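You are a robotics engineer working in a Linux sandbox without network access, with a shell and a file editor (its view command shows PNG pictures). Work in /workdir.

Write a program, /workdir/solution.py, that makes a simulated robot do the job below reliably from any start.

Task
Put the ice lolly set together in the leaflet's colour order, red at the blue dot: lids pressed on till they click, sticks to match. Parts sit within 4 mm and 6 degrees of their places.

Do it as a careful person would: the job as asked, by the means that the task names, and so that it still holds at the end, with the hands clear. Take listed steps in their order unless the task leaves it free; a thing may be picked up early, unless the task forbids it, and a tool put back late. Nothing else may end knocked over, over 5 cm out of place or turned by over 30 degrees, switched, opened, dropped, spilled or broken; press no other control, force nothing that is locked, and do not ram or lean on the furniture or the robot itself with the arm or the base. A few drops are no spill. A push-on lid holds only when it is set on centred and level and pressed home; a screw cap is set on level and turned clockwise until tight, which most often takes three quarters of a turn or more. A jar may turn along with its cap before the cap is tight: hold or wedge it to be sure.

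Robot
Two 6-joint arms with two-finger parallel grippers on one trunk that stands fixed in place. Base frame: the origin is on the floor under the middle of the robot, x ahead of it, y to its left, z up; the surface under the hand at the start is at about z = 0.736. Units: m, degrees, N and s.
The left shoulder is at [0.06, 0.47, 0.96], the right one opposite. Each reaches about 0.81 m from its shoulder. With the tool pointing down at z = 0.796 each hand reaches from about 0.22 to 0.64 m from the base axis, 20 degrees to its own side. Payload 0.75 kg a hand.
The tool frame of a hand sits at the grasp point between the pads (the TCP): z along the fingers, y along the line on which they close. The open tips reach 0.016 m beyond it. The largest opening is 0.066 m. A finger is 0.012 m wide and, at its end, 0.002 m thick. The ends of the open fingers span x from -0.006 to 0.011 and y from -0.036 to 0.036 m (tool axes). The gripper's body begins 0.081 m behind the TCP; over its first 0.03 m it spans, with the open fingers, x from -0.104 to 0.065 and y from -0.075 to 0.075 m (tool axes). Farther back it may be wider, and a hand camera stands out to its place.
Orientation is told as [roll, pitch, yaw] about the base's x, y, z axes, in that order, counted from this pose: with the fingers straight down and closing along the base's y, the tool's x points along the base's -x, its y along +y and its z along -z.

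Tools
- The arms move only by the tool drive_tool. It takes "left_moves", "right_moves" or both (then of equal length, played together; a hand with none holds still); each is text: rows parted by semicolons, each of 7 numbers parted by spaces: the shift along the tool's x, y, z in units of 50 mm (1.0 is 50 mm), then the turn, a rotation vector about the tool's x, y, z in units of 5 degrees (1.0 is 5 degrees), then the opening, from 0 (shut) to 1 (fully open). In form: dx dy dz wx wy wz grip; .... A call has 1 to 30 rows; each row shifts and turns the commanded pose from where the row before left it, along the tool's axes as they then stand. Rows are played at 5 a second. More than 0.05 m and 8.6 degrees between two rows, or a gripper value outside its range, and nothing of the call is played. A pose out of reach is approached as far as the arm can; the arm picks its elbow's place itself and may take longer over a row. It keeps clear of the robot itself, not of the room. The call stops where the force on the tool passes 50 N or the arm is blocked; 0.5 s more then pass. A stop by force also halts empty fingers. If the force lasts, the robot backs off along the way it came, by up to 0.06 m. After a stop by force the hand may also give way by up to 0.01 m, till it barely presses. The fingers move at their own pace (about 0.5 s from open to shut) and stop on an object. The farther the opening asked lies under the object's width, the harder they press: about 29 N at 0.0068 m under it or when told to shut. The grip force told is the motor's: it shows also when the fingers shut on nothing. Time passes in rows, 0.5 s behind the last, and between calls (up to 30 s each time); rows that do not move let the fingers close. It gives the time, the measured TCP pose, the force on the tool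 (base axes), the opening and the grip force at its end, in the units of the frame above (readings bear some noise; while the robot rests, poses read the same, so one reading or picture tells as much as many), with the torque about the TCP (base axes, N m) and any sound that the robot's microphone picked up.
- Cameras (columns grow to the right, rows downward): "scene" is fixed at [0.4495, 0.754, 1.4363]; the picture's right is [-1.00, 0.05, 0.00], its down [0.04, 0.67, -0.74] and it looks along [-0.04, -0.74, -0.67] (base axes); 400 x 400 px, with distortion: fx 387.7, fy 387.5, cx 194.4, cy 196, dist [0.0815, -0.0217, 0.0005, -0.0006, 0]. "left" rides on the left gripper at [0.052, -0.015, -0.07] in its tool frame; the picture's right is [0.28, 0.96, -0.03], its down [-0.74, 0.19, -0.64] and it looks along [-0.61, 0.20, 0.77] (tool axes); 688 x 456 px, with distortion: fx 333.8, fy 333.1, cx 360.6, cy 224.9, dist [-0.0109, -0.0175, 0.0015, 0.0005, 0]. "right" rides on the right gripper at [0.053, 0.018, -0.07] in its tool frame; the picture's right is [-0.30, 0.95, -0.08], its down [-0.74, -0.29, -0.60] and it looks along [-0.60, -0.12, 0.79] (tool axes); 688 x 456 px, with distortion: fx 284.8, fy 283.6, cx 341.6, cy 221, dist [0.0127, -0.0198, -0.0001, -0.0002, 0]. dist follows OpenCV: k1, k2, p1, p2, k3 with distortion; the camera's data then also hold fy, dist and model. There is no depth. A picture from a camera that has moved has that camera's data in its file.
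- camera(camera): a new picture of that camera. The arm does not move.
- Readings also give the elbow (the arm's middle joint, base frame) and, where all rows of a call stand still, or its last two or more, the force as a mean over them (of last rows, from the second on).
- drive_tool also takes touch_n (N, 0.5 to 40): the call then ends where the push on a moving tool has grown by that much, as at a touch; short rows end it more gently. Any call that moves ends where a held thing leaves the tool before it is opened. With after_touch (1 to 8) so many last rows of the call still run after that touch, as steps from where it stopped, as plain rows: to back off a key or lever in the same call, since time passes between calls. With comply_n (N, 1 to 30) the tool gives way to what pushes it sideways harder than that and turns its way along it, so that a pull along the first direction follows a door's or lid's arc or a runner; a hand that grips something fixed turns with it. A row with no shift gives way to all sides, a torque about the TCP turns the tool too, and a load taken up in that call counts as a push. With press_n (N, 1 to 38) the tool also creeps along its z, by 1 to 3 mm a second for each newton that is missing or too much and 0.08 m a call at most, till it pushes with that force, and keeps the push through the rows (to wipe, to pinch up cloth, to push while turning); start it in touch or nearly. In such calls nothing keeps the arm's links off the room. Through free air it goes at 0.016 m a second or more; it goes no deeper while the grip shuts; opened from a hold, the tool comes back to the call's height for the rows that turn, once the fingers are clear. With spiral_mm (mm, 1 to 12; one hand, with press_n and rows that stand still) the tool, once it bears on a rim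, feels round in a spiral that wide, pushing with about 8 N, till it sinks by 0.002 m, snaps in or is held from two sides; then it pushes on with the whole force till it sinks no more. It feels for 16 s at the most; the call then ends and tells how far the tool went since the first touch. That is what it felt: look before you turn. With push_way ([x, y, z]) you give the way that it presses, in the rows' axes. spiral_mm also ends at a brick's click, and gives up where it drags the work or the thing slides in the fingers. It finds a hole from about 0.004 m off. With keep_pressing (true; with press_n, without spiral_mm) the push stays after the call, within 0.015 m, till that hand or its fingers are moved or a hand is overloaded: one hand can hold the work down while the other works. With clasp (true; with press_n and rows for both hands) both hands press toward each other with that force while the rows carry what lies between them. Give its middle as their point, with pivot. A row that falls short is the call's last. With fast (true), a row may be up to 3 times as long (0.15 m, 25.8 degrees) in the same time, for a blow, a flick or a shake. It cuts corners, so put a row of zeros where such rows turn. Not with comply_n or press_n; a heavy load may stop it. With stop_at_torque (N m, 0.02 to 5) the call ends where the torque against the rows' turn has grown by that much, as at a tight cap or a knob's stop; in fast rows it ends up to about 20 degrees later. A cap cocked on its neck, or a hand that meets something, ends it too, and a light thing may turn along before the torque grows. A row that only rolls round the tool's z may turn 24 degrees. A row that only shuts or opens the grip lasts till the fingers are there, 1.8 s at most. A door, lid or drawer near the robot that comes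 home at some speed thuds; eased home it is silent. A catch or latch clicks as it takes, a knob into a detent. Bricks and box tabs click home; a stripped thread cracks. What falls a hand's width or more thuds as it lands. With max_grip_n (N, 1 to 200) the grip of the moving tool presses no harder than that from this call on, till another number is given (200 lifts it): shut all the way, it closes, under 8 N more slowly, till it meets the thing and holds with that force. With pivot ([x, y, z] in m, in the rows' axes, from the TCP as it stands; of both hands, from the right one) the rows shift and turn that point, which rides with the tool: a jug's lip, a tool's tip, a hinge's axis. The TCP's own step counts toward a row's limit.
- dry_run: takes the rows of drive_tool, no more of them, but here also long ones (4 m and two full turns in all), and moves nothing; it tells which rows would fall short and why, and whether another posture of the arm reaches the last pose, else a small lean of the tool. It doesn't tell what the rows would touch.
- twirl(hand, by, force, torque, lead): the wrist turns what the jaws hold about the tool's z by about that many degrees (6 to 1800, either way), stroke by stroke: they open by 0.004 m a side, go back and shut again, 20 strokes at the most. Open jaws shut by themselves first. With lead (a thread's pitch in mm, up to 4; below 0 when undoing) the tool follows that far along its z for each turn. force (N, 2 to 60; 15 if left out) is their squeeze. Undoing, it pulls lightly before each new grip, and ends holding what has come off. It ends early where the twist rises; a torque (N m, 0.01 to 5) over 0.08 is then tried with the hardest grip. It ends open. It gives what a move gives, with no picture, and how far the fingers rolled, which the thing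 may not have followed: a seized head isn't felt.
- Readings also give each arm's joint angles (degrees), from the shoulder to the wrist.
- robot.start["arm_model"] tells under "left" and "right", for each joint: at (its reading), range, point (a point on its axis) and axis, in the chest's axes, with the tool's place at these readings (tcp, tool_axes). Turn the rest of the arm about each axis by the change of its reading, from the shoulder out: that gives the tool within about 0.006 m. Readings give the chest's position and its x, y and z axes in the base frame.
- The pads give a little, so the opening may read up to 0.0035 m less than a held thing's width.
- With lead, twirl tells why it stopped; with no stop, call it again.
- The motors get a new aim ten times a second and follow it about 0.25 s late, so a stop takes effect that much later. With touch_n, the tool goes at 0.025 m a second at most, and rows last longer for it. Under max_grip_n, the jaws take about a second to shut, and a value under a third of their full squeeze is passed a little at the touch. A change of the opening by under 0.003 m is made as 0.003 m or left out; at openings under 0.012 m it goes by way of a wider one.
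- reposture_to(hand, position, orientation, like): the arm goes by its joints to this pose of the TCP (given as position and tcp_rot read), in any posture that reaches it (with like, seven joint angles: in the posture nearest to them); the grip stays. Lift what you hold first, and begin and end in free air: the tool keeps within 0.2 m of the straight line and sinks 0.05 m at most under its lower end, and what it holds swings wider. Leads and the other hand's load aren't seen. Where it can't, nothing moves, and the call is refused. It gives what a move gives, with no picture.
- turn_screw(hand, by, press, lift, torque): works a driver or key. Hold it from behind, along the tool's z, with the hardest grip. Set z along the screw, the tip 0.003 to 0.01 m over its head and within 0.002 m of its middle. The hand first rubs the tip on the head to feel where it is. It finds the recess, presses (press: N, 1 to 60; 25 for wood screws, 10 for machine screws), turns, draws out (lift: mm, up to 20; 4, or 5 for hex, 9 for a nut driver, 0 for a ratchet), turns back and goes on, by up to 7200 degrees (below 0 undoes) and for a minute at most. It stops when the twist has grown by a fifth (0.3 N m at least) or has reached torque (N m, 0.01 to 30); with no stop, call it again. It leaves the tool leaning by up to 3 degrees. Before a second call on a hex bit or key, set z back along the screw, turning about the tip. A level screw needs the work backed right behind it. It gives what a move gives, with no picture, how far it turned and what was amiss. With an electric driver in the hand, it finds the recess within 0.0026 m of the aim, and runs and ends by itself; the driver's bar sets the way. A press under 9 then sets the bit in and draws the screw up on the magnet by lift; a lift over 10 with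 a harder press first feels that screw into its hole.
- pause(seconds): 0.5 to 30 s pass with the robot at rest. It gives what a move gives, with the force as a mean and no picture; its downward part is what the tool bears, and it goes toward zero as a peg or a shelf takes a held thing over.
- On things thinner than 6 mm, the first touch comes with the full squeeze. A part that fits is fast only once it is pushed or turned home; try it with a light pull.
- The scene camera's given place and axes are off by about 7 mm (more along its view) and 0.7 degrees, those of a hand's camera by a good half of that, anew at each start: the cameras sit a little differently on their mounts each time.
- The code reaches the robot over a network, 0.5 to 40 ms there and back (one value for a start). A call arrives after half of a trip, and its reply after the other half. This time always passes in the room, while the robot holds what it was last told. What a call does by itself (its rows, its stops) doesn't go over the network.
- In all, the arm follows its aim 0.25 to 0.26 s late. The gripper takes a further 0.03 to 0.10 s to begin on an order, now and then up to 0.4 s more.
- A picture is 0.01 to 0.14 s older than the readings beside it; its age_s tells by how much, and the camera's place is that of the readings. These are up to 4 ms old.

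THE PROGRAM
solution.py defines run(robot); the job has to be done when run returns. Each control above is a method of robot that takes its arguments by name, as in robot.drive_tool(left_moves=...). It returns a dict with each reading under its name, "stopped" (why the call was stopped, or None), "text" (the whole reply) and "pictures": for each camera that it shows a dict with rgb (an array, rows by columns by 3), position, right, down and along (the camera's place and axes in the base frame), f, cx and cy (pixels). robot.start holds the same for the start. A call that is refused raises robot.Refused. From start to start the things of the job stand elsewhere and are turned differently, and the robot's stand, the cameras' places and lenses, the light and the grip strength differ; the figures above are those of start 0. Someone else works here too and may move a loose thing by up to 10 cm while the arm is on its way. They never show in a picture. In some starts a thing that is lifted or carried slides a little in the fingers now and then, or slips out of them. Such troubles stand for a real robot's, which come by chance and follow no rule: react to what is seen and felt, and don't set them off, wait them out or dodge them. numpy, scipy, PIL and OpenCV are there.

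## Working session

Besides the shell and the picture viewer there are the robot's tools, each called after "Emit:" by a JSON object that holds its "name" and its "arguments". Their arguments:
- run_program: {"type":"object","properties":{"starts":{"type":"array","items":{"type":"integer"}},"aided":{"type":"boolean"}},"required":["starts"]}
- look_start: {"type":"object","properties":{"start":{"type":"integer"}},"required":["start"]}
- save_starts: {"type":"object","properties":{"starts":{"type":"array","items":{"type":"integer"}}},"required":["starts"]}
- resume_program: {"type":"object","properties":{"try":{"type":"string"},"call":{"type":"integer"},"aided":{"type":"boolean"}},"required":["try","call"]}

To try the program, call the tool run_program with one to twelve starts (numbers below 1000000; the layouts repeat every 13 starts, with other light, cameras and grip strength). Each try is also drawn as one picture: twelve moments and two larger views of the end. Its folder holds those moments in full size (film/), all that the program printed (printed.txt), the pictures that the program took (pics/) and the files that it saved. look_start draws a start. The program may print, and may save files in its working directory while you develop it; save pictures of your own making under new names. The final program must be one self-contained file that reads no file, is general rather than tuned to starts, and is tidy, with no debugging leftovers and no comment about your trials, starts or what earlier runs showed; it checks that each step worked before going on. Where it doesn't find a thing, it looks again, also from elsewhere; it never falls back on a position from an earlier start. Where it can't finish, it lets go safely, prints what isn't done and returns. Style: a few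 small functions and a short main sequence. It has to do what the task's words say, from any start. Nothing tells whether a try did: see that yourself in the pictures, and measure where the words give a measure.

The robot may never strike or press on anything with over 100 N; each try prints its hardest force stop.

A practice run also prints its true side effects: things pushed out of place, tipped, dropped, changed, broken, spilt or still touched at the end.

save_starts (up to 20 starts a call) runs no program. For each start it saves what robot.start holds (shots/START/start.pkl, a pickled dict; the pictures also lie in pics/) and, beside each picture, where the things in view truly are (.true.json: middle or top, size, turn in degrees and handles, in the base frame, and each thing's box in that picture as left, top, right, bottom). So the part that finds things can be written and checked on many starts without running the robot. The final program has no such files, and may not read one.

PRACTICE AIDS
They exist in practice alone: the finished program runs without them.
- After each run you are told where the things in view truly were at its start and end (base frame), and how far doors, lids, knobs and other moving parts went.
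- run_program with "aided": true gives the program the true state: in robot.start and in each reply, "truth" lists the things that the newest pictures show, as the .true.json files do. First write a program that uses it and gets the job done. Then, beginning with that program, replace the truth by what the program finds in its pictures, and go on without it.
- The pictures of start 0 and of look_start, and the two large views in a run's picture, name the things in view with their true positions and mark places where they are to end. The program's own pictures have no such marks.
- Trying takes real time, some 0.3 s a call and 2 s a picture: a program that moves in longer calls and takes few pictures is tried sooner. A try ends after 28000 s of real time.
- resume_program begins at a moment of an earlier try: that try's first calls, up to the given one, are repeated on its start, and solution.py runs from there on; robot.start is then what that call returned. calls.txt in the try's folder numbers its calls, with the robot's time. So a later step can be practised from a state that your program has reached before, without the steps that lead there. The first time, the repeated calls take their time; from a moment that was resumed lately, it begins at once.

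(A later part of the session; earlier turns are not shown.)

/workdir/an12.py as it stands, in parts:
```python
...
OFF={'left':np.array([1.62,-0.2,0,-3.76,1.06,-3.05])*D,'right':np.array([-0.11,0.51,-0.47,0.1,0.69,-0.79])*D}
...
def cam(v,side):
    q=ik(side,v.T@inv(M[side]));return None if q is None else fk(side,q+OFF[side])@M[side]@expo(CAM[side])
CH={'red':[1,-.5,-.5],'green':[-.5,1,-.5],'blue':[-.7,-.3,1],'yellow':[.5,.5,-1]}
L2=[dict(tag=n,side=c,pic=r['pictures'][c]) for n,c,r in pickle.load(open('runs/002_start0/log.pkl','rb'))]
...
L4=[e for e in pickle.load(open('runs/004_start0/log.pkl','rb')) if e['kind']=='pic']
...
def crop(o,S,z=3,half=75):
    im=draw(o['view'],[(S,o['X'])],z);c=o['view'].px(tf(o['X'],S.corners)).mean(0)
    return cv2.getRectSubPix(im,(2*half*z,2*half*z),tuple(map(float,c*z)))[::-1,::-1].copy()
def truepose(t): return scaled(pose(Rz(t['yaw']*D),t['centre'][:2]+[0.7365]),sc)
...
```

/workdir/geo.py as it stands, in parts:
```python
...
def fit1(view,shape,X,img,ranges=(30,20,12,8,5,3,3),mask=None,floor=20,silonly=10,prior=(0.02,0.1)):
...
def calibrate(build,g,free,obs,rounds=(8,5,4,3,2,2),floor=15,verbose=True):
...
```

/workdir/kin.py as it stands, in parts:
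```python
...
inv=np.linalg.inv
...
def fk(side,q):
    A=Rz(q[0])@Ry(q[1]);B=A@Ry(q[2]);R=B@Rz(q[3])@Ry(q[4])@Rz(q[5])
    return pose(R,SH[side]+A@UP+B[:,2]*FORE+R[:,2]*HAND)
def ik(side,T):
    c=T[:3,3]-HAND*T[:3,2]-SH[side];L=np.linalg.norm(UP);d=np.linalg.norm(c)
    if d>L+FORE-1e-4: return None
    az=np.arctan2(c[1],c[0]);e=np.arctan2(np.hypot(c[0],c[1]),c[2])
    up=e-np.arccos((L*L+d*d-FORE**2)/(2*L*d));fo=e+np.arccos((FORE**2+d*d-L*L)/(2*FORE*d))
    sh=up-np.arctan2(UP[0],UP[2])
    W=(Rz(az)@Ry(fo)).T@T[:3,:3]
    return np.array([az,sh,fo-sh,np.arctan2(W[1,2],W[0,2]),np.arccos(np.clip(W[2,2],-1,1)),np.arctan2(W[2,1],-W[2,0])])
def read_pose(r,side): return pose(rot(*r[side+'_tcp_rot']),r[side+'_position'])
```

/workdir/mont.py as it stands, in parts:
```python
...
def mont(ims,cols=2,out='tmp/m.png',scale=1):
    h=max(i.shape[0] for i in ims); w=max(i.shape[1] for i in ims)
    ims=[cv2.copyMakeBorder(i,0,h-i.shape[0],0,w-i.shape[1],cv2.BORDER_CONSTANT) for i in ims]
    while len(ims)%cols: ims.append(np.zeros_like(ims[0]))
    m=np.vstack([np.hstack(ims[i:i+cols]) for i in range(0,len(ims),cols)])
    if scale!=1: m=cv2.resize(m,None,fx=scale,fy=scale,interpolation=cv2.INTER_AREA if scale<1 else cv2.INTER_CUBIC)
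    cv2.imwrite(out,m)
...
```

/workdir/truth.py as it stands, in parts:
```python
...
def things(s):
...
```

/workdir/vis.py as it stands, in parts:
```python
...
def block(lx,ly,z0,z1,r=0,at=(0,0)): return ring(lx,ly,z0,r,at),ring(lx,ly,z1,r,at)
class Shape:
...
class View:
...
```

```bash
cd /workdir && cat vis.py && cat geo.py && cat truth.py && cat mont.py && cat an12.py
```

```text
from kin import *
import cv2
MM=1e-3
def ring(lx,ly,z,r=0,at=(0,0)):
    "Outline of a (rounded) rectangle, anticlockwise."
    pts=[]
    for k,(sx,sy) in enumerate([(1,1),(-1,1),(-1,-1),(1,-1)]):
        for a in (np.linspace(0,90,4) if r else [0]):
            a=(a+90*k)*D
            pts.append([at[0]+sx*(lx/2-r)+r*np.cos(a),at[1]+sy*(ly/2-r)+r*np.sin(a),z])
    return np.array(pts)*MM
def block(lx,ly,z0,z1,r=0,at=(0,0)): return ring(lx,ly,z0,r,at),ring(lx,ly,z1,r,at)
class Shape:
    def __init__(s,solids,holes=(),step=2.5,counts=None):
        s.planes=[];A=[];B=[]
        for lo,hi in list(solids)+list(holes):
            nx=np.roll(lo,-1,0);N=np.cross(nx-lo,hi-lo);up=np.cross(lo[1]-lo[0],lo[2]-lo[1])
            N=np.vstack([N,up,up]);P=np.vstack([lo,lo[0],hi[0]])
            N*=(np.sign(((P-(lo+hi).mean(0)/2)*N).sum(1))/np.linalg.norm(N,axis=1))[:,None]
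            s.planes.append((N,(N*P).sum(1)))
            A+=[lo,hi,lo];B+=[nx,np.roll(hi,-1,0),hi]
        s.n=len(solids);A=np.vstack(A);B=np.vstack(B);L=np.linalg.norm(B-A,axis=1)
        s.counts=counts if counts is not None else np.round(L/(step*MM)-0.2).astype(int)
        i=np.repeat(np.arange(len(A)),s.counts);f=np.concatenate([(np.arange(c)+.5)/max(c,1) for c in s.counts])
        s.pts=A[i]+(B-A)[i]*f[:,None];s.tan=((B-A)/np.maximum(L,1e-9)[:,None])[i];s.edge=i
        s.corners=np.vstack([np.vstack(p) for p in solids])
    def cast(s,o,d):
        "First hit of rays o+t*d: t and the surface normal."
        t0=[];t1=[];n0=[]
        for k,(N,c) in enumerate(s.planes):
            den=d@N.T;den[np.abs(den)<1e-12]=1e-12
            t=(c-N@o)/den
            a=np.where(den<0,t,-np.inf);b=np.where(den>0,t,np.inf)
            t0.append(a.max(1));t1.append(b.min(1));n0.append(N[a.argmax(1)] if k<s.n else -N[b.argmin(1)])
        t0=np.array(t0);t1=np.array(t1);c=np.vstack([t0[:s.n],t1[s.n:]])
        ins=(c[:,None]+1e-7>t0)&(c[:,None]+1e-7<t1)
        c=np.where(ins[:,:s.n].any(1)&~ins[:,s.n:].any(1)&(t0<t1)&(c>0),c,np.inf)
        k=c.argmin(0);j=np.arange(len(d))
        return c[k,j],np.array(n0)[k,j]
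class View:
    def __init__(s,pic):
        s.rgb=pic['rgb'].astype(np.float32);s.h,s.w=s.rgb.shape[:2]
        s.K=np.array([[pic['f'],0,pic['cx']],[0,pic.get('fy',pic['f']),pic['cy']],[0,0,1]]);s.dist=np.array(pic.get('dist',np.zeros(5)),float)
        R=Rot.from_matrix(np.array([pic['right'],pic['down'],pic['along']]).T).as_matrix()
        s.T=pose(R,pic['position'])
        s.rgb=cv2.undistort(s.rgb,s.K,s.dist) if 0 else s.rgb
    def px(s,P):
        z=np.maximum(P[...,2],1e-3);x=P[...,0]/z;y=P[...,1]/z;r=np.minimum(x*x+y*y,3);k1,k2,p1,p2,k3=s.dist
        g=1+r*(k1+r*(k2+r*k3))
        return np.stack([s.K[0,0]*(x*g+2*p1*x*y+p2*(r+2*x*x))+s.K[0,2],s.K[1,1]*(y*g+p1*(r+2*y*y)+2*p2*x*y)+s.K[1,2]],-1)
    def rays(s,uv):
        p=cv2.undistortPoints(np.asarray(uv,float).reshape(-1,1,2),s.K,s.dist)[:,0]
        return np.c_[p,np.ones(len(p))]
def tf(T,P): return P@T[:3,:3].T+T[:3,3]
def outline(view,shape,X):
    "Visible edge samples of shape at X (camera frame): index, pixel, normal (towards the darker side), is-silhouette"
    P=tf(X,shape.pts);uv=view.px(P)
    i=np.nonzero((P[:,2]>0.02)&(uv>4).all(1)&(uv<[view.w-5,view.h-5]).all(1))[0];P=P[i];uv=uv[i]
    T=shape.tan[i]@X[:3,:3].T;side=np.cross(P,T);sn=np.linalg.norm(side,axis=1);dist=np.linalg.norm(P,axis=1)
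    side*=(dist/np.maximum(sn,1e-9)/view.K[0,0])[:,None]
    n=view.px(P+side)-uv;n/=np.maximum(np.linalg.norm(n,axis=1),1e-9)[:,None]
    Y=inv(X);o=Y[:3,3]
    (ta,na),(tb,nb),(tc,nc),(td,nd)=[shape.cast(o,(P+k*side)@Y[:3,:3].T) for k in (0.05,-0.05,2.5,-2.5)]
    tol=0.0015/dist
    vis=((np.abs(np.minimum(ta,tb)-1)<tol)|(np.isinf(ta)!=np.isinf(tb)))&(sn>0.25*dist)
    sil=np.isinf(ta)!=np.isinf(tb)
    with np.errstate(invalid='ignore'):
        crease=(((na*nb).sum(1)<0.5)&(((na-nb)*(side@Y[:3,:3].T)).sum(1)>0))|(np.abs(ta-tb)>2*tol)
    la=np.where(np.isinf(ta),-9,na[:,2]-1e-1*(ta>tb+tol));lb=np.where(np.isinf(tb),-9,nb[:,2]-1e-1*(tb>ta+tol))
    n*=np.where(la>lb,-1,1)[:,None]
    ok=vis&(sil|(crease&(np.maximum(la,lb)>0.5)))
    sil&=np.isinf(tc)!=np.isinf(td)
    return i[ok],uv[ok],n[ok],sil[ok]
def search(img,uv,n,R,floor):
    "Offset along n of the best bright-to-dark step"
    k=np.arange(-R-2,R+2.1,0.5);t=np.c_[-n[:,1],n[:,0]]
    prof=0
    for a in (-1.5,0,1.5):
        m=(uv[:,None]+k[None,:,None]*n[:,None]+a*t[:,None]).astype(np.float32)
        prof=prof+cv2.remap(img,m[...,0],m[...,1],cv2.INTER_LINEAR,borderMode=cv2.BORDER_REPLICATE)/3
    g=cv2.filter2D(prof,-1,np.array([[1,2,2,0,-2,-2,-1]],np.float32)/5,borderType=cv2.BORDER_REPLICATE)
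    pk=(g[:,1:-1]>=g[:,:-2])&(g[:,1:-1]>g[:,2:])&(np.abs(k[1:-1])<=R)
    sc=np.where(pk,np.sqrt(np.maximum(g[:,1:-1],0))*np.exp(-0.5*(k[1:-1]/R)**2),0)
    j=sc.argmax(1)+1;r=np.arange(len(uv));a,b,c=g[r,j-1],g[r,j],g[r,j+1]
    off=k[j]+0.25*(a-c)/np.minimum(a-2*b+c,-1e-6)
    return off,np.where(sc.max(1)>0,np.clip(b/floor-0.25,0,1),0)
def draw(view,items,z=1):
    im=np.clip(view.rgb[:,:,::-1],0,255).astype(np.uint8).copy()
    if z!=1: im=cv2.resize(im,None,fx=z,fy=z,interpolation=cv2.INTER_CUBIC)
    for shape,X in items:
        i,uv,n,sil=outline(view,shape,X)
        for p,s in zip(uv,sil): cv2.circle(im,tuple(np.round(((p+.5)*z-.5)*16).astype(int)),12,(255,0,255) if s else (0,0,255),-1,cv2.LINE_AA,4)
    return im
from vis import *
SP=dict(L=292,W=80,B=6,H=50,TW=52,TT=5,Y=8,P=70,WX=49,WY=29,EW=6,TL=292)
def stand(g=SP,counts=None):
    at=(0,g['Y'])
    return Shape([block(g['L'],g['W'],0,g['B']),block(g['TL'],g['TW'],g['H']-g['TT'],g['H'],at=at)]+[block(g['EW'],g['TW'],g['B'],g['H']-g['TT'],at=(s*(g['TL']-g['EW'])/2,g['Y'])) for s in (-1,1)],
        [block(g['WX'],g['WY'],g['H']-g['TT']-.1,g['H']+.001,at=((k-1.5)*g['P'],g['Y'])) for k in range(4)],4,counts)
def scaled(T,s):
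    T=T.copy();T[:3,:3]*=s;return T
def fit1(view,shape,X,img,ranges=(30,20,12,8,5,3,3),mask=None,floor=20,silonly=10,prior=(0.02,0.1)):
    X0=X
    for R in ranges:
        i,uv,n,sil=outline(view,shape,X)
        k=np.ones(len(i),bool) if R<silonly else sil
        if mask is not None: k=k&~mask[uv[:,1].astype(int),uv[:,0].astype(int)]
        i,uv,n,sil=i[k],uv[k],n[k],sil[k]
        if len(i)<10: return X,None
        off,w=search(img,uv,n,R,floor); tgt=uv+off[:,None]*n
        P=shape.pts[i]; c=pose(p=P.mean(0))
        for it in range(5):
            f=lambda v:((view.px(tf(X@c@expo(v)@inv(c),P))-tgt)*n).sum(1)
            r=f(np.zeros(6));J=np.array([(f(e*1e-5)-r)/1e-5 for e in np.eye(6)]).T
            ww=w/(1+(r/(0.15*R+0.2))**2)**(1 if it<2 else 2)
            H=J.T@(J*ww[:,None])+np.diag(np.repeat((R/3/np.array(prior))**2,3))
            X=X@c@expo(-np.linalg.solve(H,J.T@(ww*r)))@inv(c)
    return X,dict(i=i,tgt=tgt,n=n,w=w,r=r,sil=sil,q=((np.abs(r)<1)*w).sum()/len(r))
def calibrate(build,g,free,obs,rounds=(8,5,4,3,2,2),floor=15,verbose=True):
    "obs: list of dict(view,img,mask,X). Refines g and all X."
    g=dict(g)
    for R in rounds:
        S=build(g);dS=[(build({**g,k:g[k]+0.01},S.counts).pts-S.pts)/0.01 for k in free]
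        data=[]
        for o in obs:
            i,uv,n,sil=outline(o['view'],S,o['X']);k=~o['mask'][uv[:,1].astype(int),uv[:,0].astype(int)]
            i,uv,n=i[k],uv[k],n[k];off,w=search(o['img'],uv,n,R,floor);data.append((i,uv+off[:,None]*n,n,w))
        x=np.zeros(len(free))
        for it in range(6):
            A=np.eye(len(free))*0.5;b=np.zeros(len(free));keep=[];res=[]
            pts=S.pts+np.tensordot(x,np.array(dS),1)
            for o,(i,tgt,n,w) in zip(obs,data):
                f=lambda v,P:((o['view'].px(tf(o['X']@expo(v),P))-tgt)*n).sum(1)
                z=np.zeros(6);r=f(z,pts[i]);J=np.array([(f(e*1e-5,pts[i])-r)/1e-5 for e in np.eye(6)]).T
                G=np.array([(f(z,pts[i]+d[i]*0.01)-r)/0.01 for d in dS]).T
                ww=w/(1+(r/(0.2*R+0.1))**2)**2;res.append(r[w>.5]);o['q']=((np.abs(r)<1)*w).sum()/len(r)
                Hi=inv(J.T@(J*ww[:,None])+np.diag([1e4]*3+[1e2]*3));C=J.T@(G*ww[:,None]);a=J.T@(ww*r)
                A+=G.T@(G*ww[:,None])-C.T@Hi@C;b+=G.T@(ww*r)-C.T@Hi@a;keep.append((Hi,C,a))
            dx=-np.linalg.solve(A,b);x+=dx
            for o,(Hi,C,a) in zip(obs,keep): o['X']=o['X']@expo(-Hi@(a+C@dx))
        for k,v in zip(free,x): g[k]+=v
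        if verbose: print(R,{k:round(float(g[k]),2) for k in free},'mad %.2f'%np.median(np.abs(np.concatenate(res))))
    return g
def static_mask(pics):
    m=np.percentile([cv2.GaussianBlur(p['rgb'].mean(2),(0,0),1) for p in pics],97,axis=0)
    sd=np.std([cv2.GaussianBlur(p['rgb'].mean(2),(0,0),1) for p in pics],axis=0)
    return m,sd
import json
def things(s):
    th={}
    for k in (s,s+13):
      for c in ['scene','left','right']:
        try: J=json.load(open(f'shots/{k}/pics/000_{c}.true.json'))['things']
        except FileNotFoundError: continue
        for t in J: th.setdefault((t['name'],) if 'mould' not in t['name'] else (t['name'],round(t['centre'][0],3),t['yaw']),t)
    return list(th.values())
import cv2,numpy as np,sys
def mont(ims,cols=2,out='tmp/m.png',scale=1):
    h=max(i.shape[0] for i in ims); w=max(i.shape[1] for i in ims)
    ims=[cv2.copyMakeBorder(i,0,h-i.shape[0],0,w-i.shape[1],cv2.BORDER_CONSTANT) for i in ims]
    while len(ims)%cols: ims.append(np.zeros_like(ims[0]))
    m=np.vstack([np.hstack(ims[i:i+cols]) for i in range(0,len(ims),cols)])
    if scale!=1: m=cv2.resize(m,None,fx=scale,fy=scale,interpolation=cv2.INTER_AREA if scale<1 else cv2.INTER_CUBIC)
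    cv2.imwrite(out,m)
if __name__=='__main__':
    d=sys.argv[1]; 
    import glob
    ims=[]
    for n in sys.argv[2].split(','):
        f=sorted(glob.glob(f'{d}/pics/{int(n):03d}_*.png'))[0]
        im=cv2.imread(f)
        if 'scene' not in f: im=im[::-1,::-1].copy()
        cv2.putText(im,n,(5,20),0,0.6,(255,0,255),2); ims.append(im)
    mont(ims,int(sys.argv[3]) if len(sys.argv)>3 else 2,scale=float(sys.argv[4]) if len(sys.argv)>4 else 1)
from geo import *
import pickle,sys
from mont import mont
from truth import things
OFF={'left':np.array([1.62,-0.2,0,-3.76,1.06,-3.05])*D,'right':np.array([-0.11,0.51,-0.47,0.1,0.69,-0.79])*D}
CAM={'left':np.r_[np.array([1.77,-3.38,-1.13])*MM,np.array([-0.22,0.36,0.15])*D],'right':np.r_[np.array([2.6,-0.84,0.4])*MM,np.array([0.7,-0.04,-0.05])*D]}
st=pickle.load(open('shots/0/start.pkl','rb'));sc=1.062
M={s:inv(read_pose(st,s))@View(st['pictures'][s]).T for s in SH}
def cam(v,side):
    q=ik(side,v.T@inv(M[side]));return None if q is None else fk(side,q+OFF[side])@M[side]@expo(CAM[side])
CH={'red':[1,-.5,-.5],'green':[-.5,1,-.5],'blue':[-.7,-.3,1],'yellow':[.5,.5,-1]}
L2=[dict(tag=n,side=c,pic=r['pictures'][c]) for n,c,r in pickle.load(open('runs/002_start0/log.pkl','rb'))]
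L3=[e for e in pickle.load(open('runs/003_start0/log.pkl','rb')) if e['kind']=='pic' and e['tag']=='view']
L4=[e for e in pickle.load(open('runs/004_start0/log.pkl','rb')) if e['kind']=='pic']
def fmask(v,thr=45):
    dark=(v.rgb.max(2)<thr).astype(np.uint8);return cv2.dilate(cv2.morphologyEx(dark,cv2.MORPH_OPEN,np.ones((9,9))),np.ones((7,7)))>0
def crop(o,S,z=3,half=75):
    im=draw(o['view'],[(S,o['X'])],z);c=o['view'].px(tf(o['X'],S.corners)).mean(0)
    return cv2.getRectSubPix(im,(2*half*z,2*half*z),tuple(map(float,c*z)))[::-1,::-1].copy()
def truepose(t): return scaled(pose(Rz(t['yaw']*D),t['centre'][:2]+[0.7365]),sc)
if __name__=='__main__':
    G=dict(LX=54,LY=34,H=17,PH=6,PX=40,PY=20,IX=48,IY=28,FZ=10,SX=13,SY=5)
    def lid(g,counts=None): return Shape([block(g['LX'],g['LY'],g['PH'],g['H']),block(g['PX'],g['PY'],0,g['PH']+.1)],[block(g['IX'],g['IY'],g['FZ'],g['H']+.001),block(g['SX'],g['SY'],-.001,g['FZ']+.001)],1.2,counts)
    S=lid(G);obs=[];t=[t for t in things(0) if t['name']=='green drip lid'][0];W=truepose(t)
    grasp=inv(fk('right',ik('right',L4[5]['read'])+OFF['right']))@W
    for e in L2[-4:]+L4[3:14]:
        v=View(e['pic']);img=v.rgb@np.float32(CH['green']);Wt=W
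        if e['tag'] in('heldlid','showlid'):
            i=[k for k,x in enumerate(LL) if x.get('pic') is e['pic']][0] if 0 else None
        if e['tag']=='heldlid': Wt=fk('right',ik('right',e['read'])+OFF['right'])@grasp
        if e['tag']=='showlid':
            k=[x is e for x in L4].index(True)-7;y,lean,roll=((0,0,0),(45,0,0),(90,0,0),(80,40,0),(80,40,45),(80,40,90),(80,70,0))[k]
            Wt=pose(Rz(y*D)@Ry(np.pi-lean*D)@Rz(roll*D),[0.33,-0.05,0.995])@grasp;img=img*2.5
        mask=np.zeros(img.shape,bool)
        X,f=fit1(v,S,inv(cam(v,e['side']))@Wt,img,ranges=(25,15,10,6,4,3),floor=10,prior=(0.01,0.03),silonly=8)
        obs.append(dict(view=v,img=img,mask=mask,X=X));print(e['tag'],round(f['q'],2),end=' ')
    g=calibrate(lid,G,[k for k in G if k not in('LX','H')],obs,rounds=(5,4,3,2,2,2),floor=8)
    S=lid(g);mont([crop(obs[i],S,2,100) for i in (1,3,6,7,8,10,12,14)],4)
```

View /workdir/start0/pics/000_scene.png

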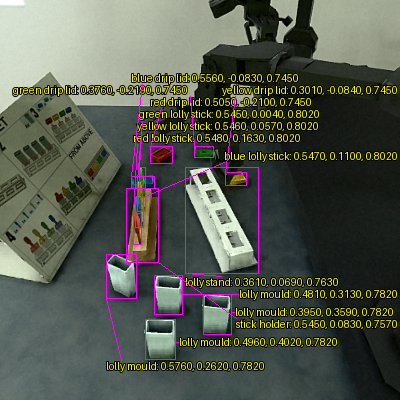

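```bash
cd /workdir && ls runs/*/ && cat an9.py && cat an14.py && python3 -c "
from truth import *
for t in things(0): print(t)
"
```

```text
runs/002_start0/:
calls.txt
film
film.png
log.pkl
pics
printed.txt
solution.py

runs/003_start0/:
calls.txt
film
film.png
log.pkl
pics
printed.txt
solution.py

runs/003_start4/:
calls.txt
film
film.png
log.pkl
pics
printed.txt
solution.py

runs/003_start9/:
calls.txt
film
film.png
log.pkl
pics
printed.txt
solution.py

runs/004_start0/:
calls.txt
film
film.png
log.pkl
pics
printed.txt
solution.py
from kin import *
from truth import things
def ok(side,p,yaw,axis,lean,lift):
    for f in (0,180):
        good=True
        for dz in (0,lift):
            T=pose(Rz((yaw+axis+f)*D)@Ry(np.pi-lean*D),p+[0,0,dz]);q=ik(side,T)
            if q is None or q[2]<33*D or q[1]>67*D or q[4]<12*D or q[4]>120*D or abs(q[5])>170*D: good=False
        if good: return True
    return False
for s in range(13):
    th=things(s);st=[t for t in th if t['name']=='lolly stand'][0];sc=st['size'][0]/.292;h=st['foot_top_z'][0]
    u=Rz(st['yaw']*D)[:,0];line=f'{s}: '
    for kind,zp,zq,lift in (('drip lid',.02,.1,.04),('lolly stick',.095,.12,.065),('mould',.07,.075,.07)):
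        line+='\n   '+kind[-5:].ljust(6)
        for k,col in enumerate(['red','yellow','green','blue']):
            t=[t for t in th if t['name']==col+' '+kind][0] if kind!='mould' else [t for t in th if 'mould' in t['name']][k]
            p=np.r_[t['centre'][:2],h+zp*sc];q=np.r_[st['centre'][:2],h+zq*sc]+u*(k-1.5)*.07*sc
            def best(f):
                c=[(abs(l),side[0],a,l) for side in SH for a in (0,90) for l in range(-90,91,5) if f(side,a,l)]
                return '%s%s%d'%(min(c)[1],'se'[min(c)[2]//90],min(c)[3]) if c else '--'
            A=lambda sd,a,l:ok(sd,p,t['yaw'],a,l,.04);B=lambda sd,a,l:ok(sd,q,st['yaw'],a,l,lift)
            line+=f"{best(A)}>{best(B)} [{best(lambda *a:A(*a) and B(*a))}]".ljust(26)
    print(line)
from an12 import *
np.set_printoptions(suppress=True,precision=2,linewidth=200)
def jac(side,q):
    T=fk(side,q);J=[]
    for e in np.eye(6):
        U=fk(side,q+e*1e-6);J.append(np.r_[U[:3,3]-T[:3,3],Rot.from_matrix(U[:3,:3]@T[:3,:3].T).as_rotvec()]/1e-6)
    return np.array(J).T
for s in (0,4,9):
    L=pickle.load(open(f'runs/003_start{s}/log.pkl','rb'))
    for side in SH:
        k=[]
        for j in range(6):
            E=[e for e in L if e['kind']=='move' and e['side']==side and e['tag']=='stair%d'%j and ik(side,read_pose(e['r'],side)) is not None]
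            if len(E)<20: k.append(np.nan);continue
            d=np.array([ik(side,e['cmd'])-ik(side,read_pose(e['r'],side)) for e in E])[:,j]
            t=np.array([jac(side,ik(side,e['cmd'])).T@np.r_[e['r'][side+'_force'],e['r'][side+'_ft_torque']] for e in E])[:,j]
            k.append(-np.polyfit(d,t,1)[0])
        print(s,side,np.array(k))
def hand(w):
    sol=[]
    for s in (1,-1):
        sec=[(11,2,16,0),(22,9,-12,0),(46,19,-52,0),(56,26,-66,0),(50,26,-82,0)]
        rings=[ring(a,b,z,at=(c,s*(w*500+b/2))) for a,b,z,c in sec]
        sol+=list(zip(rings[1:],rings))
    sol+=[block(46,104,-104,-81,at=(4,0)),block(50,56,-135,-104),block(44,42,-122,-88,at=(-83,0)),block(44,60,-215,-135),block(18,18,-88,-68,at=(57,17))]
    return Shape(sol,[],2)
ims=[]
def over(v,T,w,zoom=None):
    im=np.clip(255*(v.rgb[:,:,::-1]/255.)**0.6,0,255).astype(np.uint8).copy();S=hand(w)
    i,uv,n,sil=outline(v,S,T)
    for p in uv[sil]: cv2.circle(im,tuple(np.round(p).astype(int)),1,(255,0,255),-1)
    return im[::-1,::-1]
for e,y in zip(L4[:3],(0,90,180)):
    v=View(e['pic']);ims.append(cv2.resize(over(v,inv(cam(v,'left'))@pose(Rz(y*D)@R0,[0.33,-0.08,0.927]),0.066)[130:430,220:520],None,fx=1.52,fy=1.52))
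for e in (L4[4],L4[5],L4[19]):
    v=View(e['pic']);ims.append(over(v,inv(M[e['side']]@expo(CAM[e['side']])),e['width'])[:,100:556])
mont(ims,3)
{'name': 'lolly stand', 'centre': [0.361, 0.069, 0.763], 'size': [0.31, 0.085, 0.053], 'yaw': -76.0, 'tilt': 0, 'foot_top_z': [0.736, 0.79], 'box': [185, 167, 258, 273]}
{'name': 'lolly mould', 'centre': [0.496, 0.402, 0.782], 'size': [0.049, 0.028, 0.09], 'yaw': -5.0, 'tilt': 0, 'foot_top_z': [0.736, 0.827], 'box': [145, 319, 175, 359]}
{'name': 'red lolly stick', 'centre': [0.548, 0.163, 0.802], 'size': [0.025, 0.009, 0.115], 'yaw': -91.0, 'tilt': 2, 'foot_top_z': [0.745, 0.86], 'box': [133, 213, 141, 244]}
{'name': 'lolly mould', 'centre': [0.576, 0.262, 0.782], 'size': [0.049, 0.028, 0.09], 'yaw': 148.0, 'tilt': 0, 'foot_top_z': [0.736, 0.827], 'box': [106, 254, 136, 298]}
{'name': 'yellow lolly stick', 'centre': [0.546, 0.057, 0.802], 'size': [0.025, 0.009, 0.115], 'yaw': -91.0, 'tilt': 2, 'foot_top_z': [0.745, 0.86], 'box': [137, 181, 145, 211]}
{'name': 'lolly mould', 'centre': [0.395, 0.359, 0.782], 'size': [0.049, 0.028, 0.09], 'yaw': -9.0, 'tilt': 0, 'foot_top_z': [0.736, 0.827], 'box': [203, 294, 231, 334]}
{'name': 'green lolly stick', 'centre': [0.545, 0.004, 0.802], 'size': [0.025, 0.009, 0.115], 'yaw': -91.0, 'tilt': 2, 'foot_top_z': [0.745, 0.86], 'box': [139, 167, 145, 197]}
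{'name': 'lolly mould', 'centre': [0.481, 0.313, 0.782], 'size': [0.049, 0.028, 0.09], 'yaw': 172.0, 'tilt': 0, 'foot_top_z': [0.736, 0.827], 'box': [154, 275, 182, 314]}
{'name': 'blue lolly stick', 'centre': [0.547, 0.11, 0.802], 'size': [0.025, 0.009, 0.115], 'yaw': -91.0, 'tilt': 2, 'foot_top_z': [0.745, 0.86], 'box': [135, 197, 143, 227]}
{'name': 'red drip lid', 'centre': [0.505, -0.21, 0.745], 'size': [0.057, 0.036, 0.018], 'yaw': 46.0, 'tilt': 0, 'foot_top_z': [0.736, 0.754], 'box': [150, 146, 172, 163]}
{'name': 'yellow drip lid', 'centre': [0.301, -0.084, 0.745], 'size': [0.057, 0.036, 0.018], 'yaw': -168.0, 'tilt': 0, 'foot_top_z': [0.736, 0.754], 'box': [225, 172, 246, 185]}
{'name': 'green drip lid', 'centre': [0.376, -0.219, 0.745], 'size': [0.057, 0.036, 0.018], 'yaw': -9.0, 'tilt': 0, 'foot_top_z': [0.736, 0.754], 'box': [194, 146, 213, 157]}
{'name': 'blue drip lid', 'centre': [0.556, -0.083, 0.745], 'size': [0.057, 0.036, 0.018], 'yaw': 3.0, 'tilt': 0, 'foot_top_z': [0.736, 0.754], 'box': [131, 176, 154, 188]}
{'name': 'stick holder', 'centre': [0.545, 0.083, 0.757], 'size': [0.213, 0.064, 0.04], 'yaw': -91.0, 'tilt': 0, 'foot_top_z': [0.736, 0.777], 'box': [126, 188, 158, 262]}
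```

```bash
cd /workdir && ls runs/002_start0/pics | head -50 && python3 - <<'E'
from mont import mont
import pickle,cv2,numpy as np
ims=[]
for s in (1,2,4,7,9,10):
    st=pickle.load(open(f'shots/{s}/start.pkl','rb'))
    for c in ('left','right'):
        ims.append(st['pictures'][c]['rgb'][::-1,::-1,::-1].copy())
mont(ims,3,scale=0.75)
E
```

```text
000_left.json
000_left.png
000_right.json
000_right.png
000_scene.json
000_scene.png
015_left.json
015_left.png
018_left.json
018_left.png
020_left.json
020_left.png
022_left.json
022_left.png
026_left.json
026_left.png
028_left.json
028_left.png
032_left.json
032_left.png
037_left.json
037_left.png
039_left.json
039_left.png
043_right.json
043_right.png
045_right.json
045_right.png
047_right.json
047_right.png
049_right.json
049_right.png
```

View /workdir/tmp/m.png

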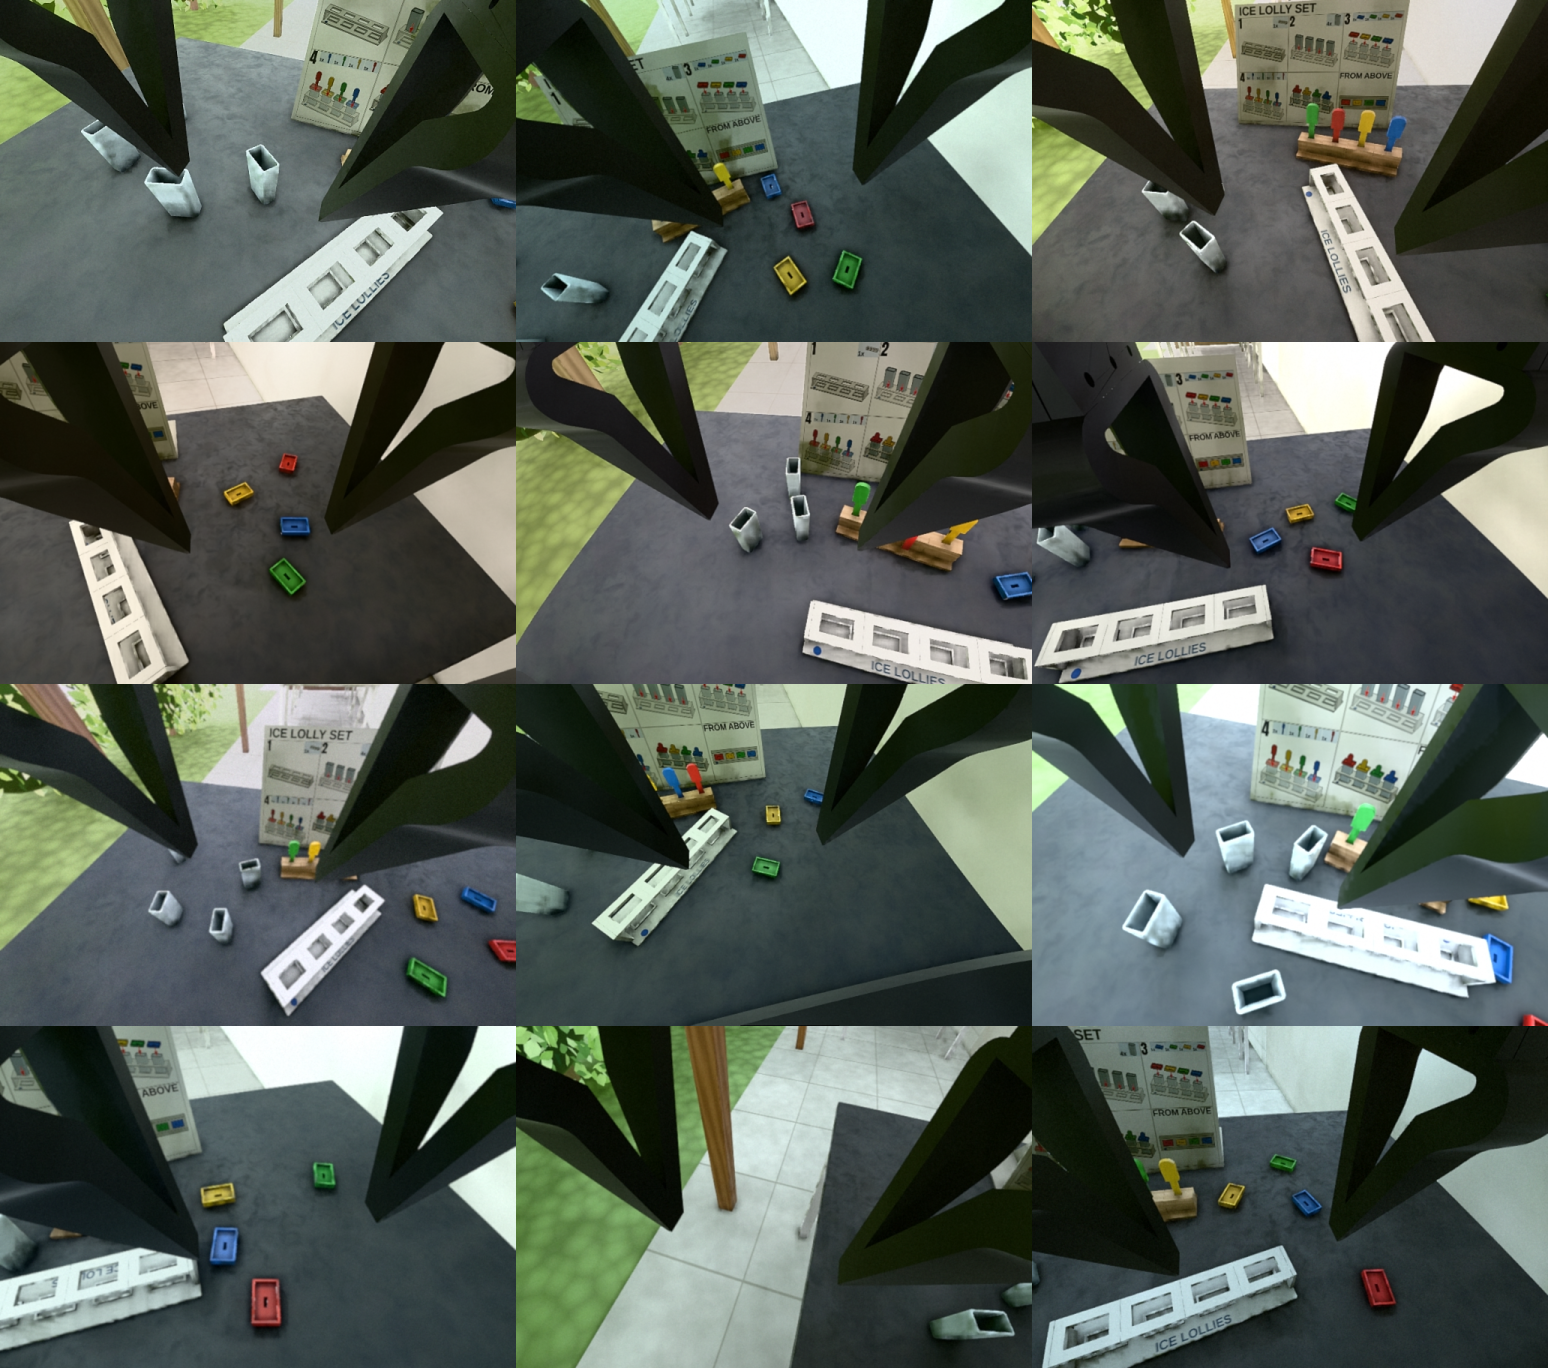

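```bash
cd /workdir && python3 - <<'E'
from truth import things
import numpy as np
for s in range(13):
    th=things(s)
    st=[t for t in th if t['name']=='lolly stand'][0]
    print(s,round(st['size'][0]/.292,3),[(t['name'][:7],t['centre'],t['size'],t['yaw']) for t in th if 'leaf' in t['name'] or 'holder' in t['name']])
from an12 import *
print([(i,e['tag'],e['side']) for i,e in enumerate(L4)])
ims=[e['pic']['rgb'][::-1,::-1,::-1].copy() for e in (L2[4],L2[7],L4[15],L4[17])]
mont(ims,2)
E
```

```text
0 1.062 [('stick h', [0.545, 0.083, 0.757], [0.213, 0.064, 0.04], -91.0)]
1 0.976 [('stick h', [0.586, -0.148, 0.752], [0.195, 0.059, 0.037], -79.0), ('leaflet', [0.748, -0.139, 0.859], [0.399, 0.183, 0.252], -93.0)]
2 1.068 [('stick h', [0.626, 0.072, 0.759], [0.214, 0.064, 0.041], -97.0)]
3 0.962 [('stick h', [0.571, 0.001, 0.765], [0.192, 0.058, 0.037], -105.0)]
4 0.993 [('stick h', [0.561, 0.093, 0.75], [0.199, 0.06, 0.038], -99.0)]
5 0.986 [('stick h', [0.597, -0.006, 0.765], [0.198, 0.059, 0.038], -94.0), ('leaflet', [0.766, 0.055, 0.878], [0.417, 0.191, 0.264], -83.0)]
6 0.938 [('stick h', [0.509, 0.013, 0.758], [0.188, 0.056, 0.036], -55.0), ('leaflet', [0.76, 0.161, 0.877], [0.433, 0.199, 0.274], -88.0)]
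7 0.962 [('stick h', [0.597, 0.135, 0.754], [0.192, 0.058, 0.037], -80.0)]
8 1.027 [('stick h', [0.596, 0.036, 0.763], [0.205, 0.062, 0.039], -94.0)]
9 1.024 [('stick h', [0.566, 0.021, 0.763], [0.205, 0.061, 0.039], -100.0), ('leaflet', [0.775, 0.094, 0.879], [0.43, 0.197, 0.271], -83.0)]
10 1.007 [('stick h', [0.596, 0.014, 0.762], [0.202, 0.06, 0.038], -93.0)]
11 1.079 [('stick h', [0.579, 0.107, 0.769], [0.216, 0.065, 0.041], -85.0)]
12 0.993 [('stick h', [0.571, 0.118, 0.756], [0.199, 0.06, 0.038], -89.0)]
[(0, 'gripper', 'left'), (1, 'gripper', 'left'), (2, 'gripper', 'left'), (3, 'lid', 'right'), (4, 'lid', 'right'), (5, 'heldlid', 'right'), (6, 'heldlid', 'right'), (7, 'showlid', 'left'), (8, 'showlid', 'left'), (9, 'showlid', 'left'), (10, 'showlid', 'left'), (11, 'showlid', 'left'), (12, 'showlid', 'left'), (13, 'showlid', 'left'), (14, 'stick', 'left'), (15, 'stick', 'left'), (16, 'stick', 'left'), (17, 'heldstick', 'left'), (18, 'heldstick', 'left'), (19, 'heldstick', 'left'), (20, 'showstick', 'right'), (21, 'showstick', 'right'), (22, 'showstick', 'right')]
```

View /workdir/tmp/m.png

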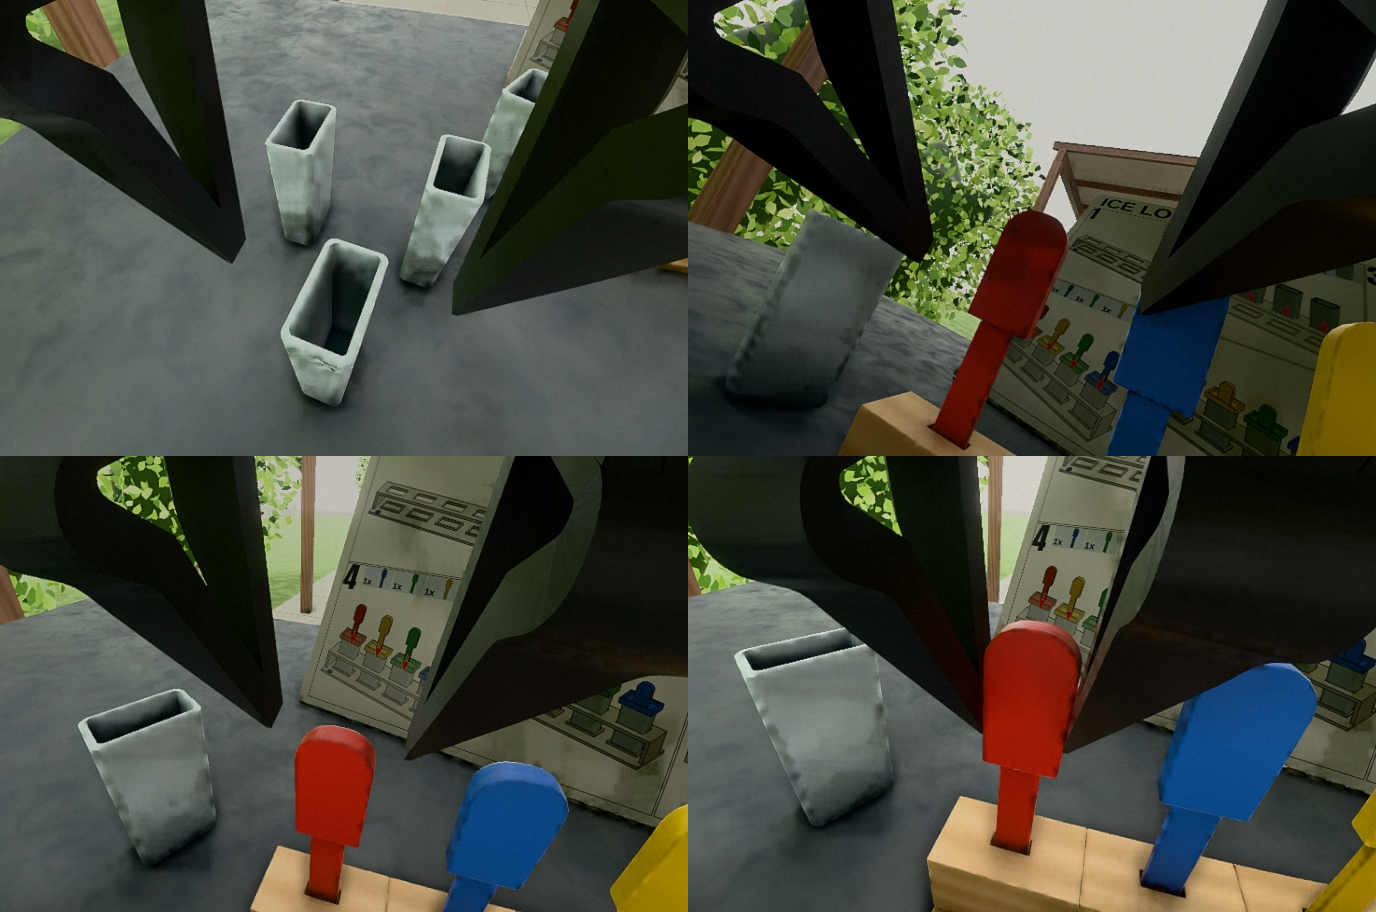

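```bash
cd /workdir && sed -n 1,200p runs/003_start0/solution.py | tail -32 && python3 - <<'E'
from kin import *
import pickle
np.set_printoptions(suppress=True,precision=2,linewidth=250)
for s in (0,4):
    L=pickle.load(open(f'runs/003_start{s}/log.pkl','rb'))
    for j in range(6):
        side='left'
        E=[e for e in L if e['kind']=='move' and e['side']==side and e['tag']=='stair%d'%j]
        c=np.array([ik(side,e['cmd']) for e in E])/D; r=np.array([ik(side,read_pose(e['r'],side)) for e in E])/D
        if s==0 and j==0: print('cmd',c[:,j]-c[0,j])
        print(s,j,r[:,j]-c[0,j])
E
```

```text
def campose(pic): return pose(np.array([pic['right'],pic['down'],pic['along']]).T,pic['position'])
def run(robot):
    arms=[Arm(robot,'left'),Arm(robot,'right')]
    st=[t for t in robot.start['truth'] if t['name']=='lolly stand'][0]; c=np.array(st['centre'])
    LOG.append(dict(kind='start',r=robot.start))
    park=np.array([0,0,85,0,90,0])*D
    for a in arms: a.joints(park,'park')
    rng=np.random.default_rng(1)
    for a in arms:
        M=inv(read_pose(robot.start,a.side))@campose(robot.start['pictures'][a.side])
        Q=[]
        while len(Q)<26:
            p=np.array([c[0],c[1],0])+rng.uniform([-0.2,-0.3,0.9],[0.2,0.3,1.0])
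            if not 0.25<p[0]<0.58: continue
            d=p-SH[a.side];az=np.arctan2(d[1],d[0])+rng.uniform(-1.2,1.2)
            T=pose(Rz(az)@Ry(np.pi-rng.uniform(-10,42)*D)@Rz(rng.uniform(-np.pi,np.pi)),p)
            q=ik(a.side,T)
            if q is None or (q<LIM[0]).any() or (q>LIM[1]).any() or q[4]<30*D: continue
            C=T@M; hit=C[:3,3]+C[:3,2]*(0.79-C[2,3])/C[2,2]
            if C[2,2]>-0.6 or np.linalg.norm(hit[:2]-c[:2])>0.06: continue
            Q.append(q)
        Q.sort(key=lambda q:q[5])
        for q in Q:
            a.joints(q,'view',hold=2); a.snap('view')
            print(a.side,(q/D).round(1),((ik(a.side,a.read())-q)/D).round(2))
        q=Q[13]; a.joints(q,'stair0')
        for j in range(6):
            for k,s in enumerate([1]*8+[-1]*16+[1]*8):
                q=q.copy();q[j]+=s*0.25*D; a.joints(q,'stair%d'%j)
                if a.side=='left' and k%4==3: a.snap('stair%d'%j)
        a.joints(park,'park')
    save()
cmd [ 0.    0.25  0.5   0.75  1.    1.25  1.5   1.75  2.    1.75  1.5   1.25  1.    0.75  0.5   0.25  0.   -0.25 -0.5  -0.75 -1.   -1.25 -1.5  -1.75 -2.   -1.75 -1.5  -1.25 -1.   -0.75 -0.5  -0.25  0.  ]
0 0 [ 0.03  0.02  0.35  0.42  0.6   0.97  1.31  1.47  1.89  1.94  1.68  1.56  1.18  0.92  0.52  0.46  0.27 -0.06 -0.31 -0.52 -0.71 -1.13 -1.39 -1.39 -1.59 -1.56 -1.54 -1.42 -1.2  -0.78 -0.66 -0.35 -0.16]
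0 1 [ 0.2   0.19  0.19  0.21  0.21  0.43  0.66  0.94  0.94  0.93  0.96  0.94  0.94  0.71  0.4   0.33 -0.   -0.24 -0.48 -0.62 -1.   -1.14 -1.51 -1.61 -1.74 -1.75 -1.78 -1.77 -1.57 -1.51 -1.32 -1.08]
0 2 [-0.3   0.11  0.18  0.65  0.76  0.95  0.85  1.29  1.29  1.26  1.27  1.27  0.85  0.6   0.49 -0.15 -0.15 -0.53 -0.79 -1.04 -1.32 -1.31 -1.81 -1.99 -2.01 -2.03 -2.   -1.55 -1.4  -1.11 -0.86 -0.64]
0 3 [ 0.61  0.46  0.78  1.11  1.14  1.14  1.65  1.72  1.72  1.81  1.15  1.07  1.07  1.31  0.66  0.67  0.21 -0.03  0.12 -0.44 -0.95 -1.36 -1.36 -1.85 -1.85 -1.85 -0.96 -0.96 -1.15 -0.2  -0.21 -0.28]
0 4 [-0.14 -0.09  0.27  0.25  0.8   0.82  1.51  1.41  1.42  1.42  1.12  1.05  0.52  0.52  0.54 -0.13 -0.13 -0.56 -0.76 -1.13 -1.11 -1.11 -1.72 -1.66 -1.66 -1.83 -1.57 -1.57 -1.57 -0.76 -0.76 -0.15]
0 5 [-0.32 -0.36  0.47  0.72  0.72  0.87  0.74  1.68  1.68  0.67  0.95  0.95 -0.1  -0.13  0.13  0.13 -0.78 -0.84 -0.66 -1.61 -1.59 -1.59 -2.83 -2.83 -2.93 -2.1  -2.1  -1.37 -1.19 -1.19 -0.45 -0.45]
4 0 [-0.01 -0.02  0.04  0.51  0.61  0.86  1.13  1.42  1.73  1.73  1.73  1.33  1.19  0.98  0.56  0.22  0.03 -0.33 -0.74 -0.99 -1.19 -1.33 -1.58 -1.8  -2.02 -2.01 -1.78 -1.53 -1.45 -1.12 -0.91 -0.7  -0.5 ]
4 1 [ 0.33  0.34  0.31  0.31  0.42  0.68  0.98  1.44  1.43  1.41  1.4   1.4   1.24  1.18  1.04  0.52  0.48  0.28 -0.15 -0.23 -0.77 -0.86 -1.2  -1.31 -1.3  -1.26 -1.32 -1.29 -1.29 -1.29 -0.99 -0.73]
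4 2 [-0.25 -0.2   0.39  0.5   0.6   1.02  1.06  1.49  1.43  1.48  1.48  1.45  1.12  1.07  0.63  0.35 -0.13 -0.39 -0.64 -0.85 -1.11 -1.29 -1.39 -1.68 -1.63 -1.64 -1.66 -1.5  -1.46 -1.23 -0.8  -0.38]
4 3 [ 0.07  0.51  0.51  0.92  0.94  1.38  1.38  1.82  1.82  1.83  1.5   1.3   0.87  0.88  0.52  0.52  0.1  -0.33 -0.56 -0.56 -0.86 -1.29 -1.6  -1.68 -1.68 -1.69 -1.15 -1.15 -0.74 -0.74 -0.22 -0.22]
4 4 [-0.09  0.2   0.38  0.37  0.56  0.87  1.08  1.36  1.58  1.58  1.09  1.09  0.46  0.47 -0.   -0.12 -0.25 -0.97 -0.99 -0.99 -1.52 -1.52 -2.   -2.   -1.99 -1.65 -1.65 -1.25 -1.25 -0.83 -0.83 -0.64]
4 5 [-0.34 -0.34 -0.04 -0.04  0.3   0.73  0.72  1.14  1.14  1.14  0.71  0.71  0.27  0.27 -0.27 -0.38 -0.7  -1.14 -1.14 -1.57 -1.57 -2.11 -2.11 -2.44 -2.44 -2.22 -2.22 -1.78 -1.67 -1.35 -1.03 -0.92]
```

```bash
cd /workdir && cat > an15.py <<'E'
from an12 import *
G=dict(BW=11.7,BT=3.6,Z=68,WB=22,WM=23.4,ZM=97,T=8,H=108,a1=.92,b1=.45,a2=.7,b2=.78,a3=.35,b3=.96)
def stick(g,counts=None):
    r=g['WM']/2;h=g['H']-g['ZM']
    half=[(g['WB']/2,g['Z']),(r,g['ZM'])]+[(r*g['a%d'%i],g['ZM']+h*g['b%d'%i]) for i in (1,2,3)]
    prof=half+[(0,g['H'])]+[(-x,z) for x,z in half[::-1]]
    f=lambda y:np.array([[x,y,z] for x,z in prof])*MM
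    return Shape([block(g['BW'],g['BT'],0,g['Z']+.1),(f(-g['T']/2),f(g['T']/2))],[],1.0,counts)
S=stick(G);t=[t for t in things(0) if t['name']=='red lolly stick'][0];W=truepose(t);W[2,3]=0.745
obs=[]
grasp=None
for k,e in enumerate(L2[5:9]+L4[14:23]):
    v=View(e['pic']);img=v.rgb@np.float32(CH['red']);Wt=W;C=cam(v,e['side'])
    if C is None: continue
    if e['tag']=='heldstick':
        H=fk('left',ik('left',e['read'])+OFF['left'])
        if grasp is None: grasp=inv(H)@W
        Wt=H@grasp
    if e['tag']=='showstick':
        LL=pickle.load(open('runs/004_start0/log.pkl','rb'));n=[i for i,x in enumerate(LL) if x['tag']=='showstick' and x['kind']=='pic'][k-10]
        r=[x for x in LL[:n] if x['kind']=='move'][-1]['r'];Wt=fk('left',ik('left',read_pose(r,'left'))+OFF['left'])@grasp
    X,f=fit1(v,S,inv(C)@Wt,img,ranges=(30,20,15,10,6,4,3),floor=10,prior=(0.01,0.05),silonly=2)
    if f is None: continue
    if e['tag']=='heldstick': grasp=inv(H)@C@X
    print(e['tag'],round(f['q'],2))
    mask=np.zeros(img.shape,bool)
    obs.append(dict(view=v,img=img,mask=mask,X=X))
g=calibrate(stick,G,[k for k in G if k not in('H','ZM','a1','a2','a3')],obs,rounds=(5,4,3,2,2,2),floor=8)
S=stick(g);mont([crop(obs[i],S,2,110) for i in range(len(obs))][-8:],4)
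E
python3 an15.py
```

```text
mould3 0.2
stick1 0.82
stick2 0.69
stick 0.87
stick 0.78
stick 0.66
heldstick 0.62
heldstick 0.84
heldstick 0.85Traceback (most recent call last):
  File "/workdir/an15.py", line 20, in <module>
    LL=pickle.load(open('runs/004_start0/log.pkl','rb'));n=[i for i,x in enumerate(LL) if x['tag']=='showstick' and x['kind']=='pic'][k-10]
                                                                                          ~^^^^^^^
KeyError: 'tag'
```

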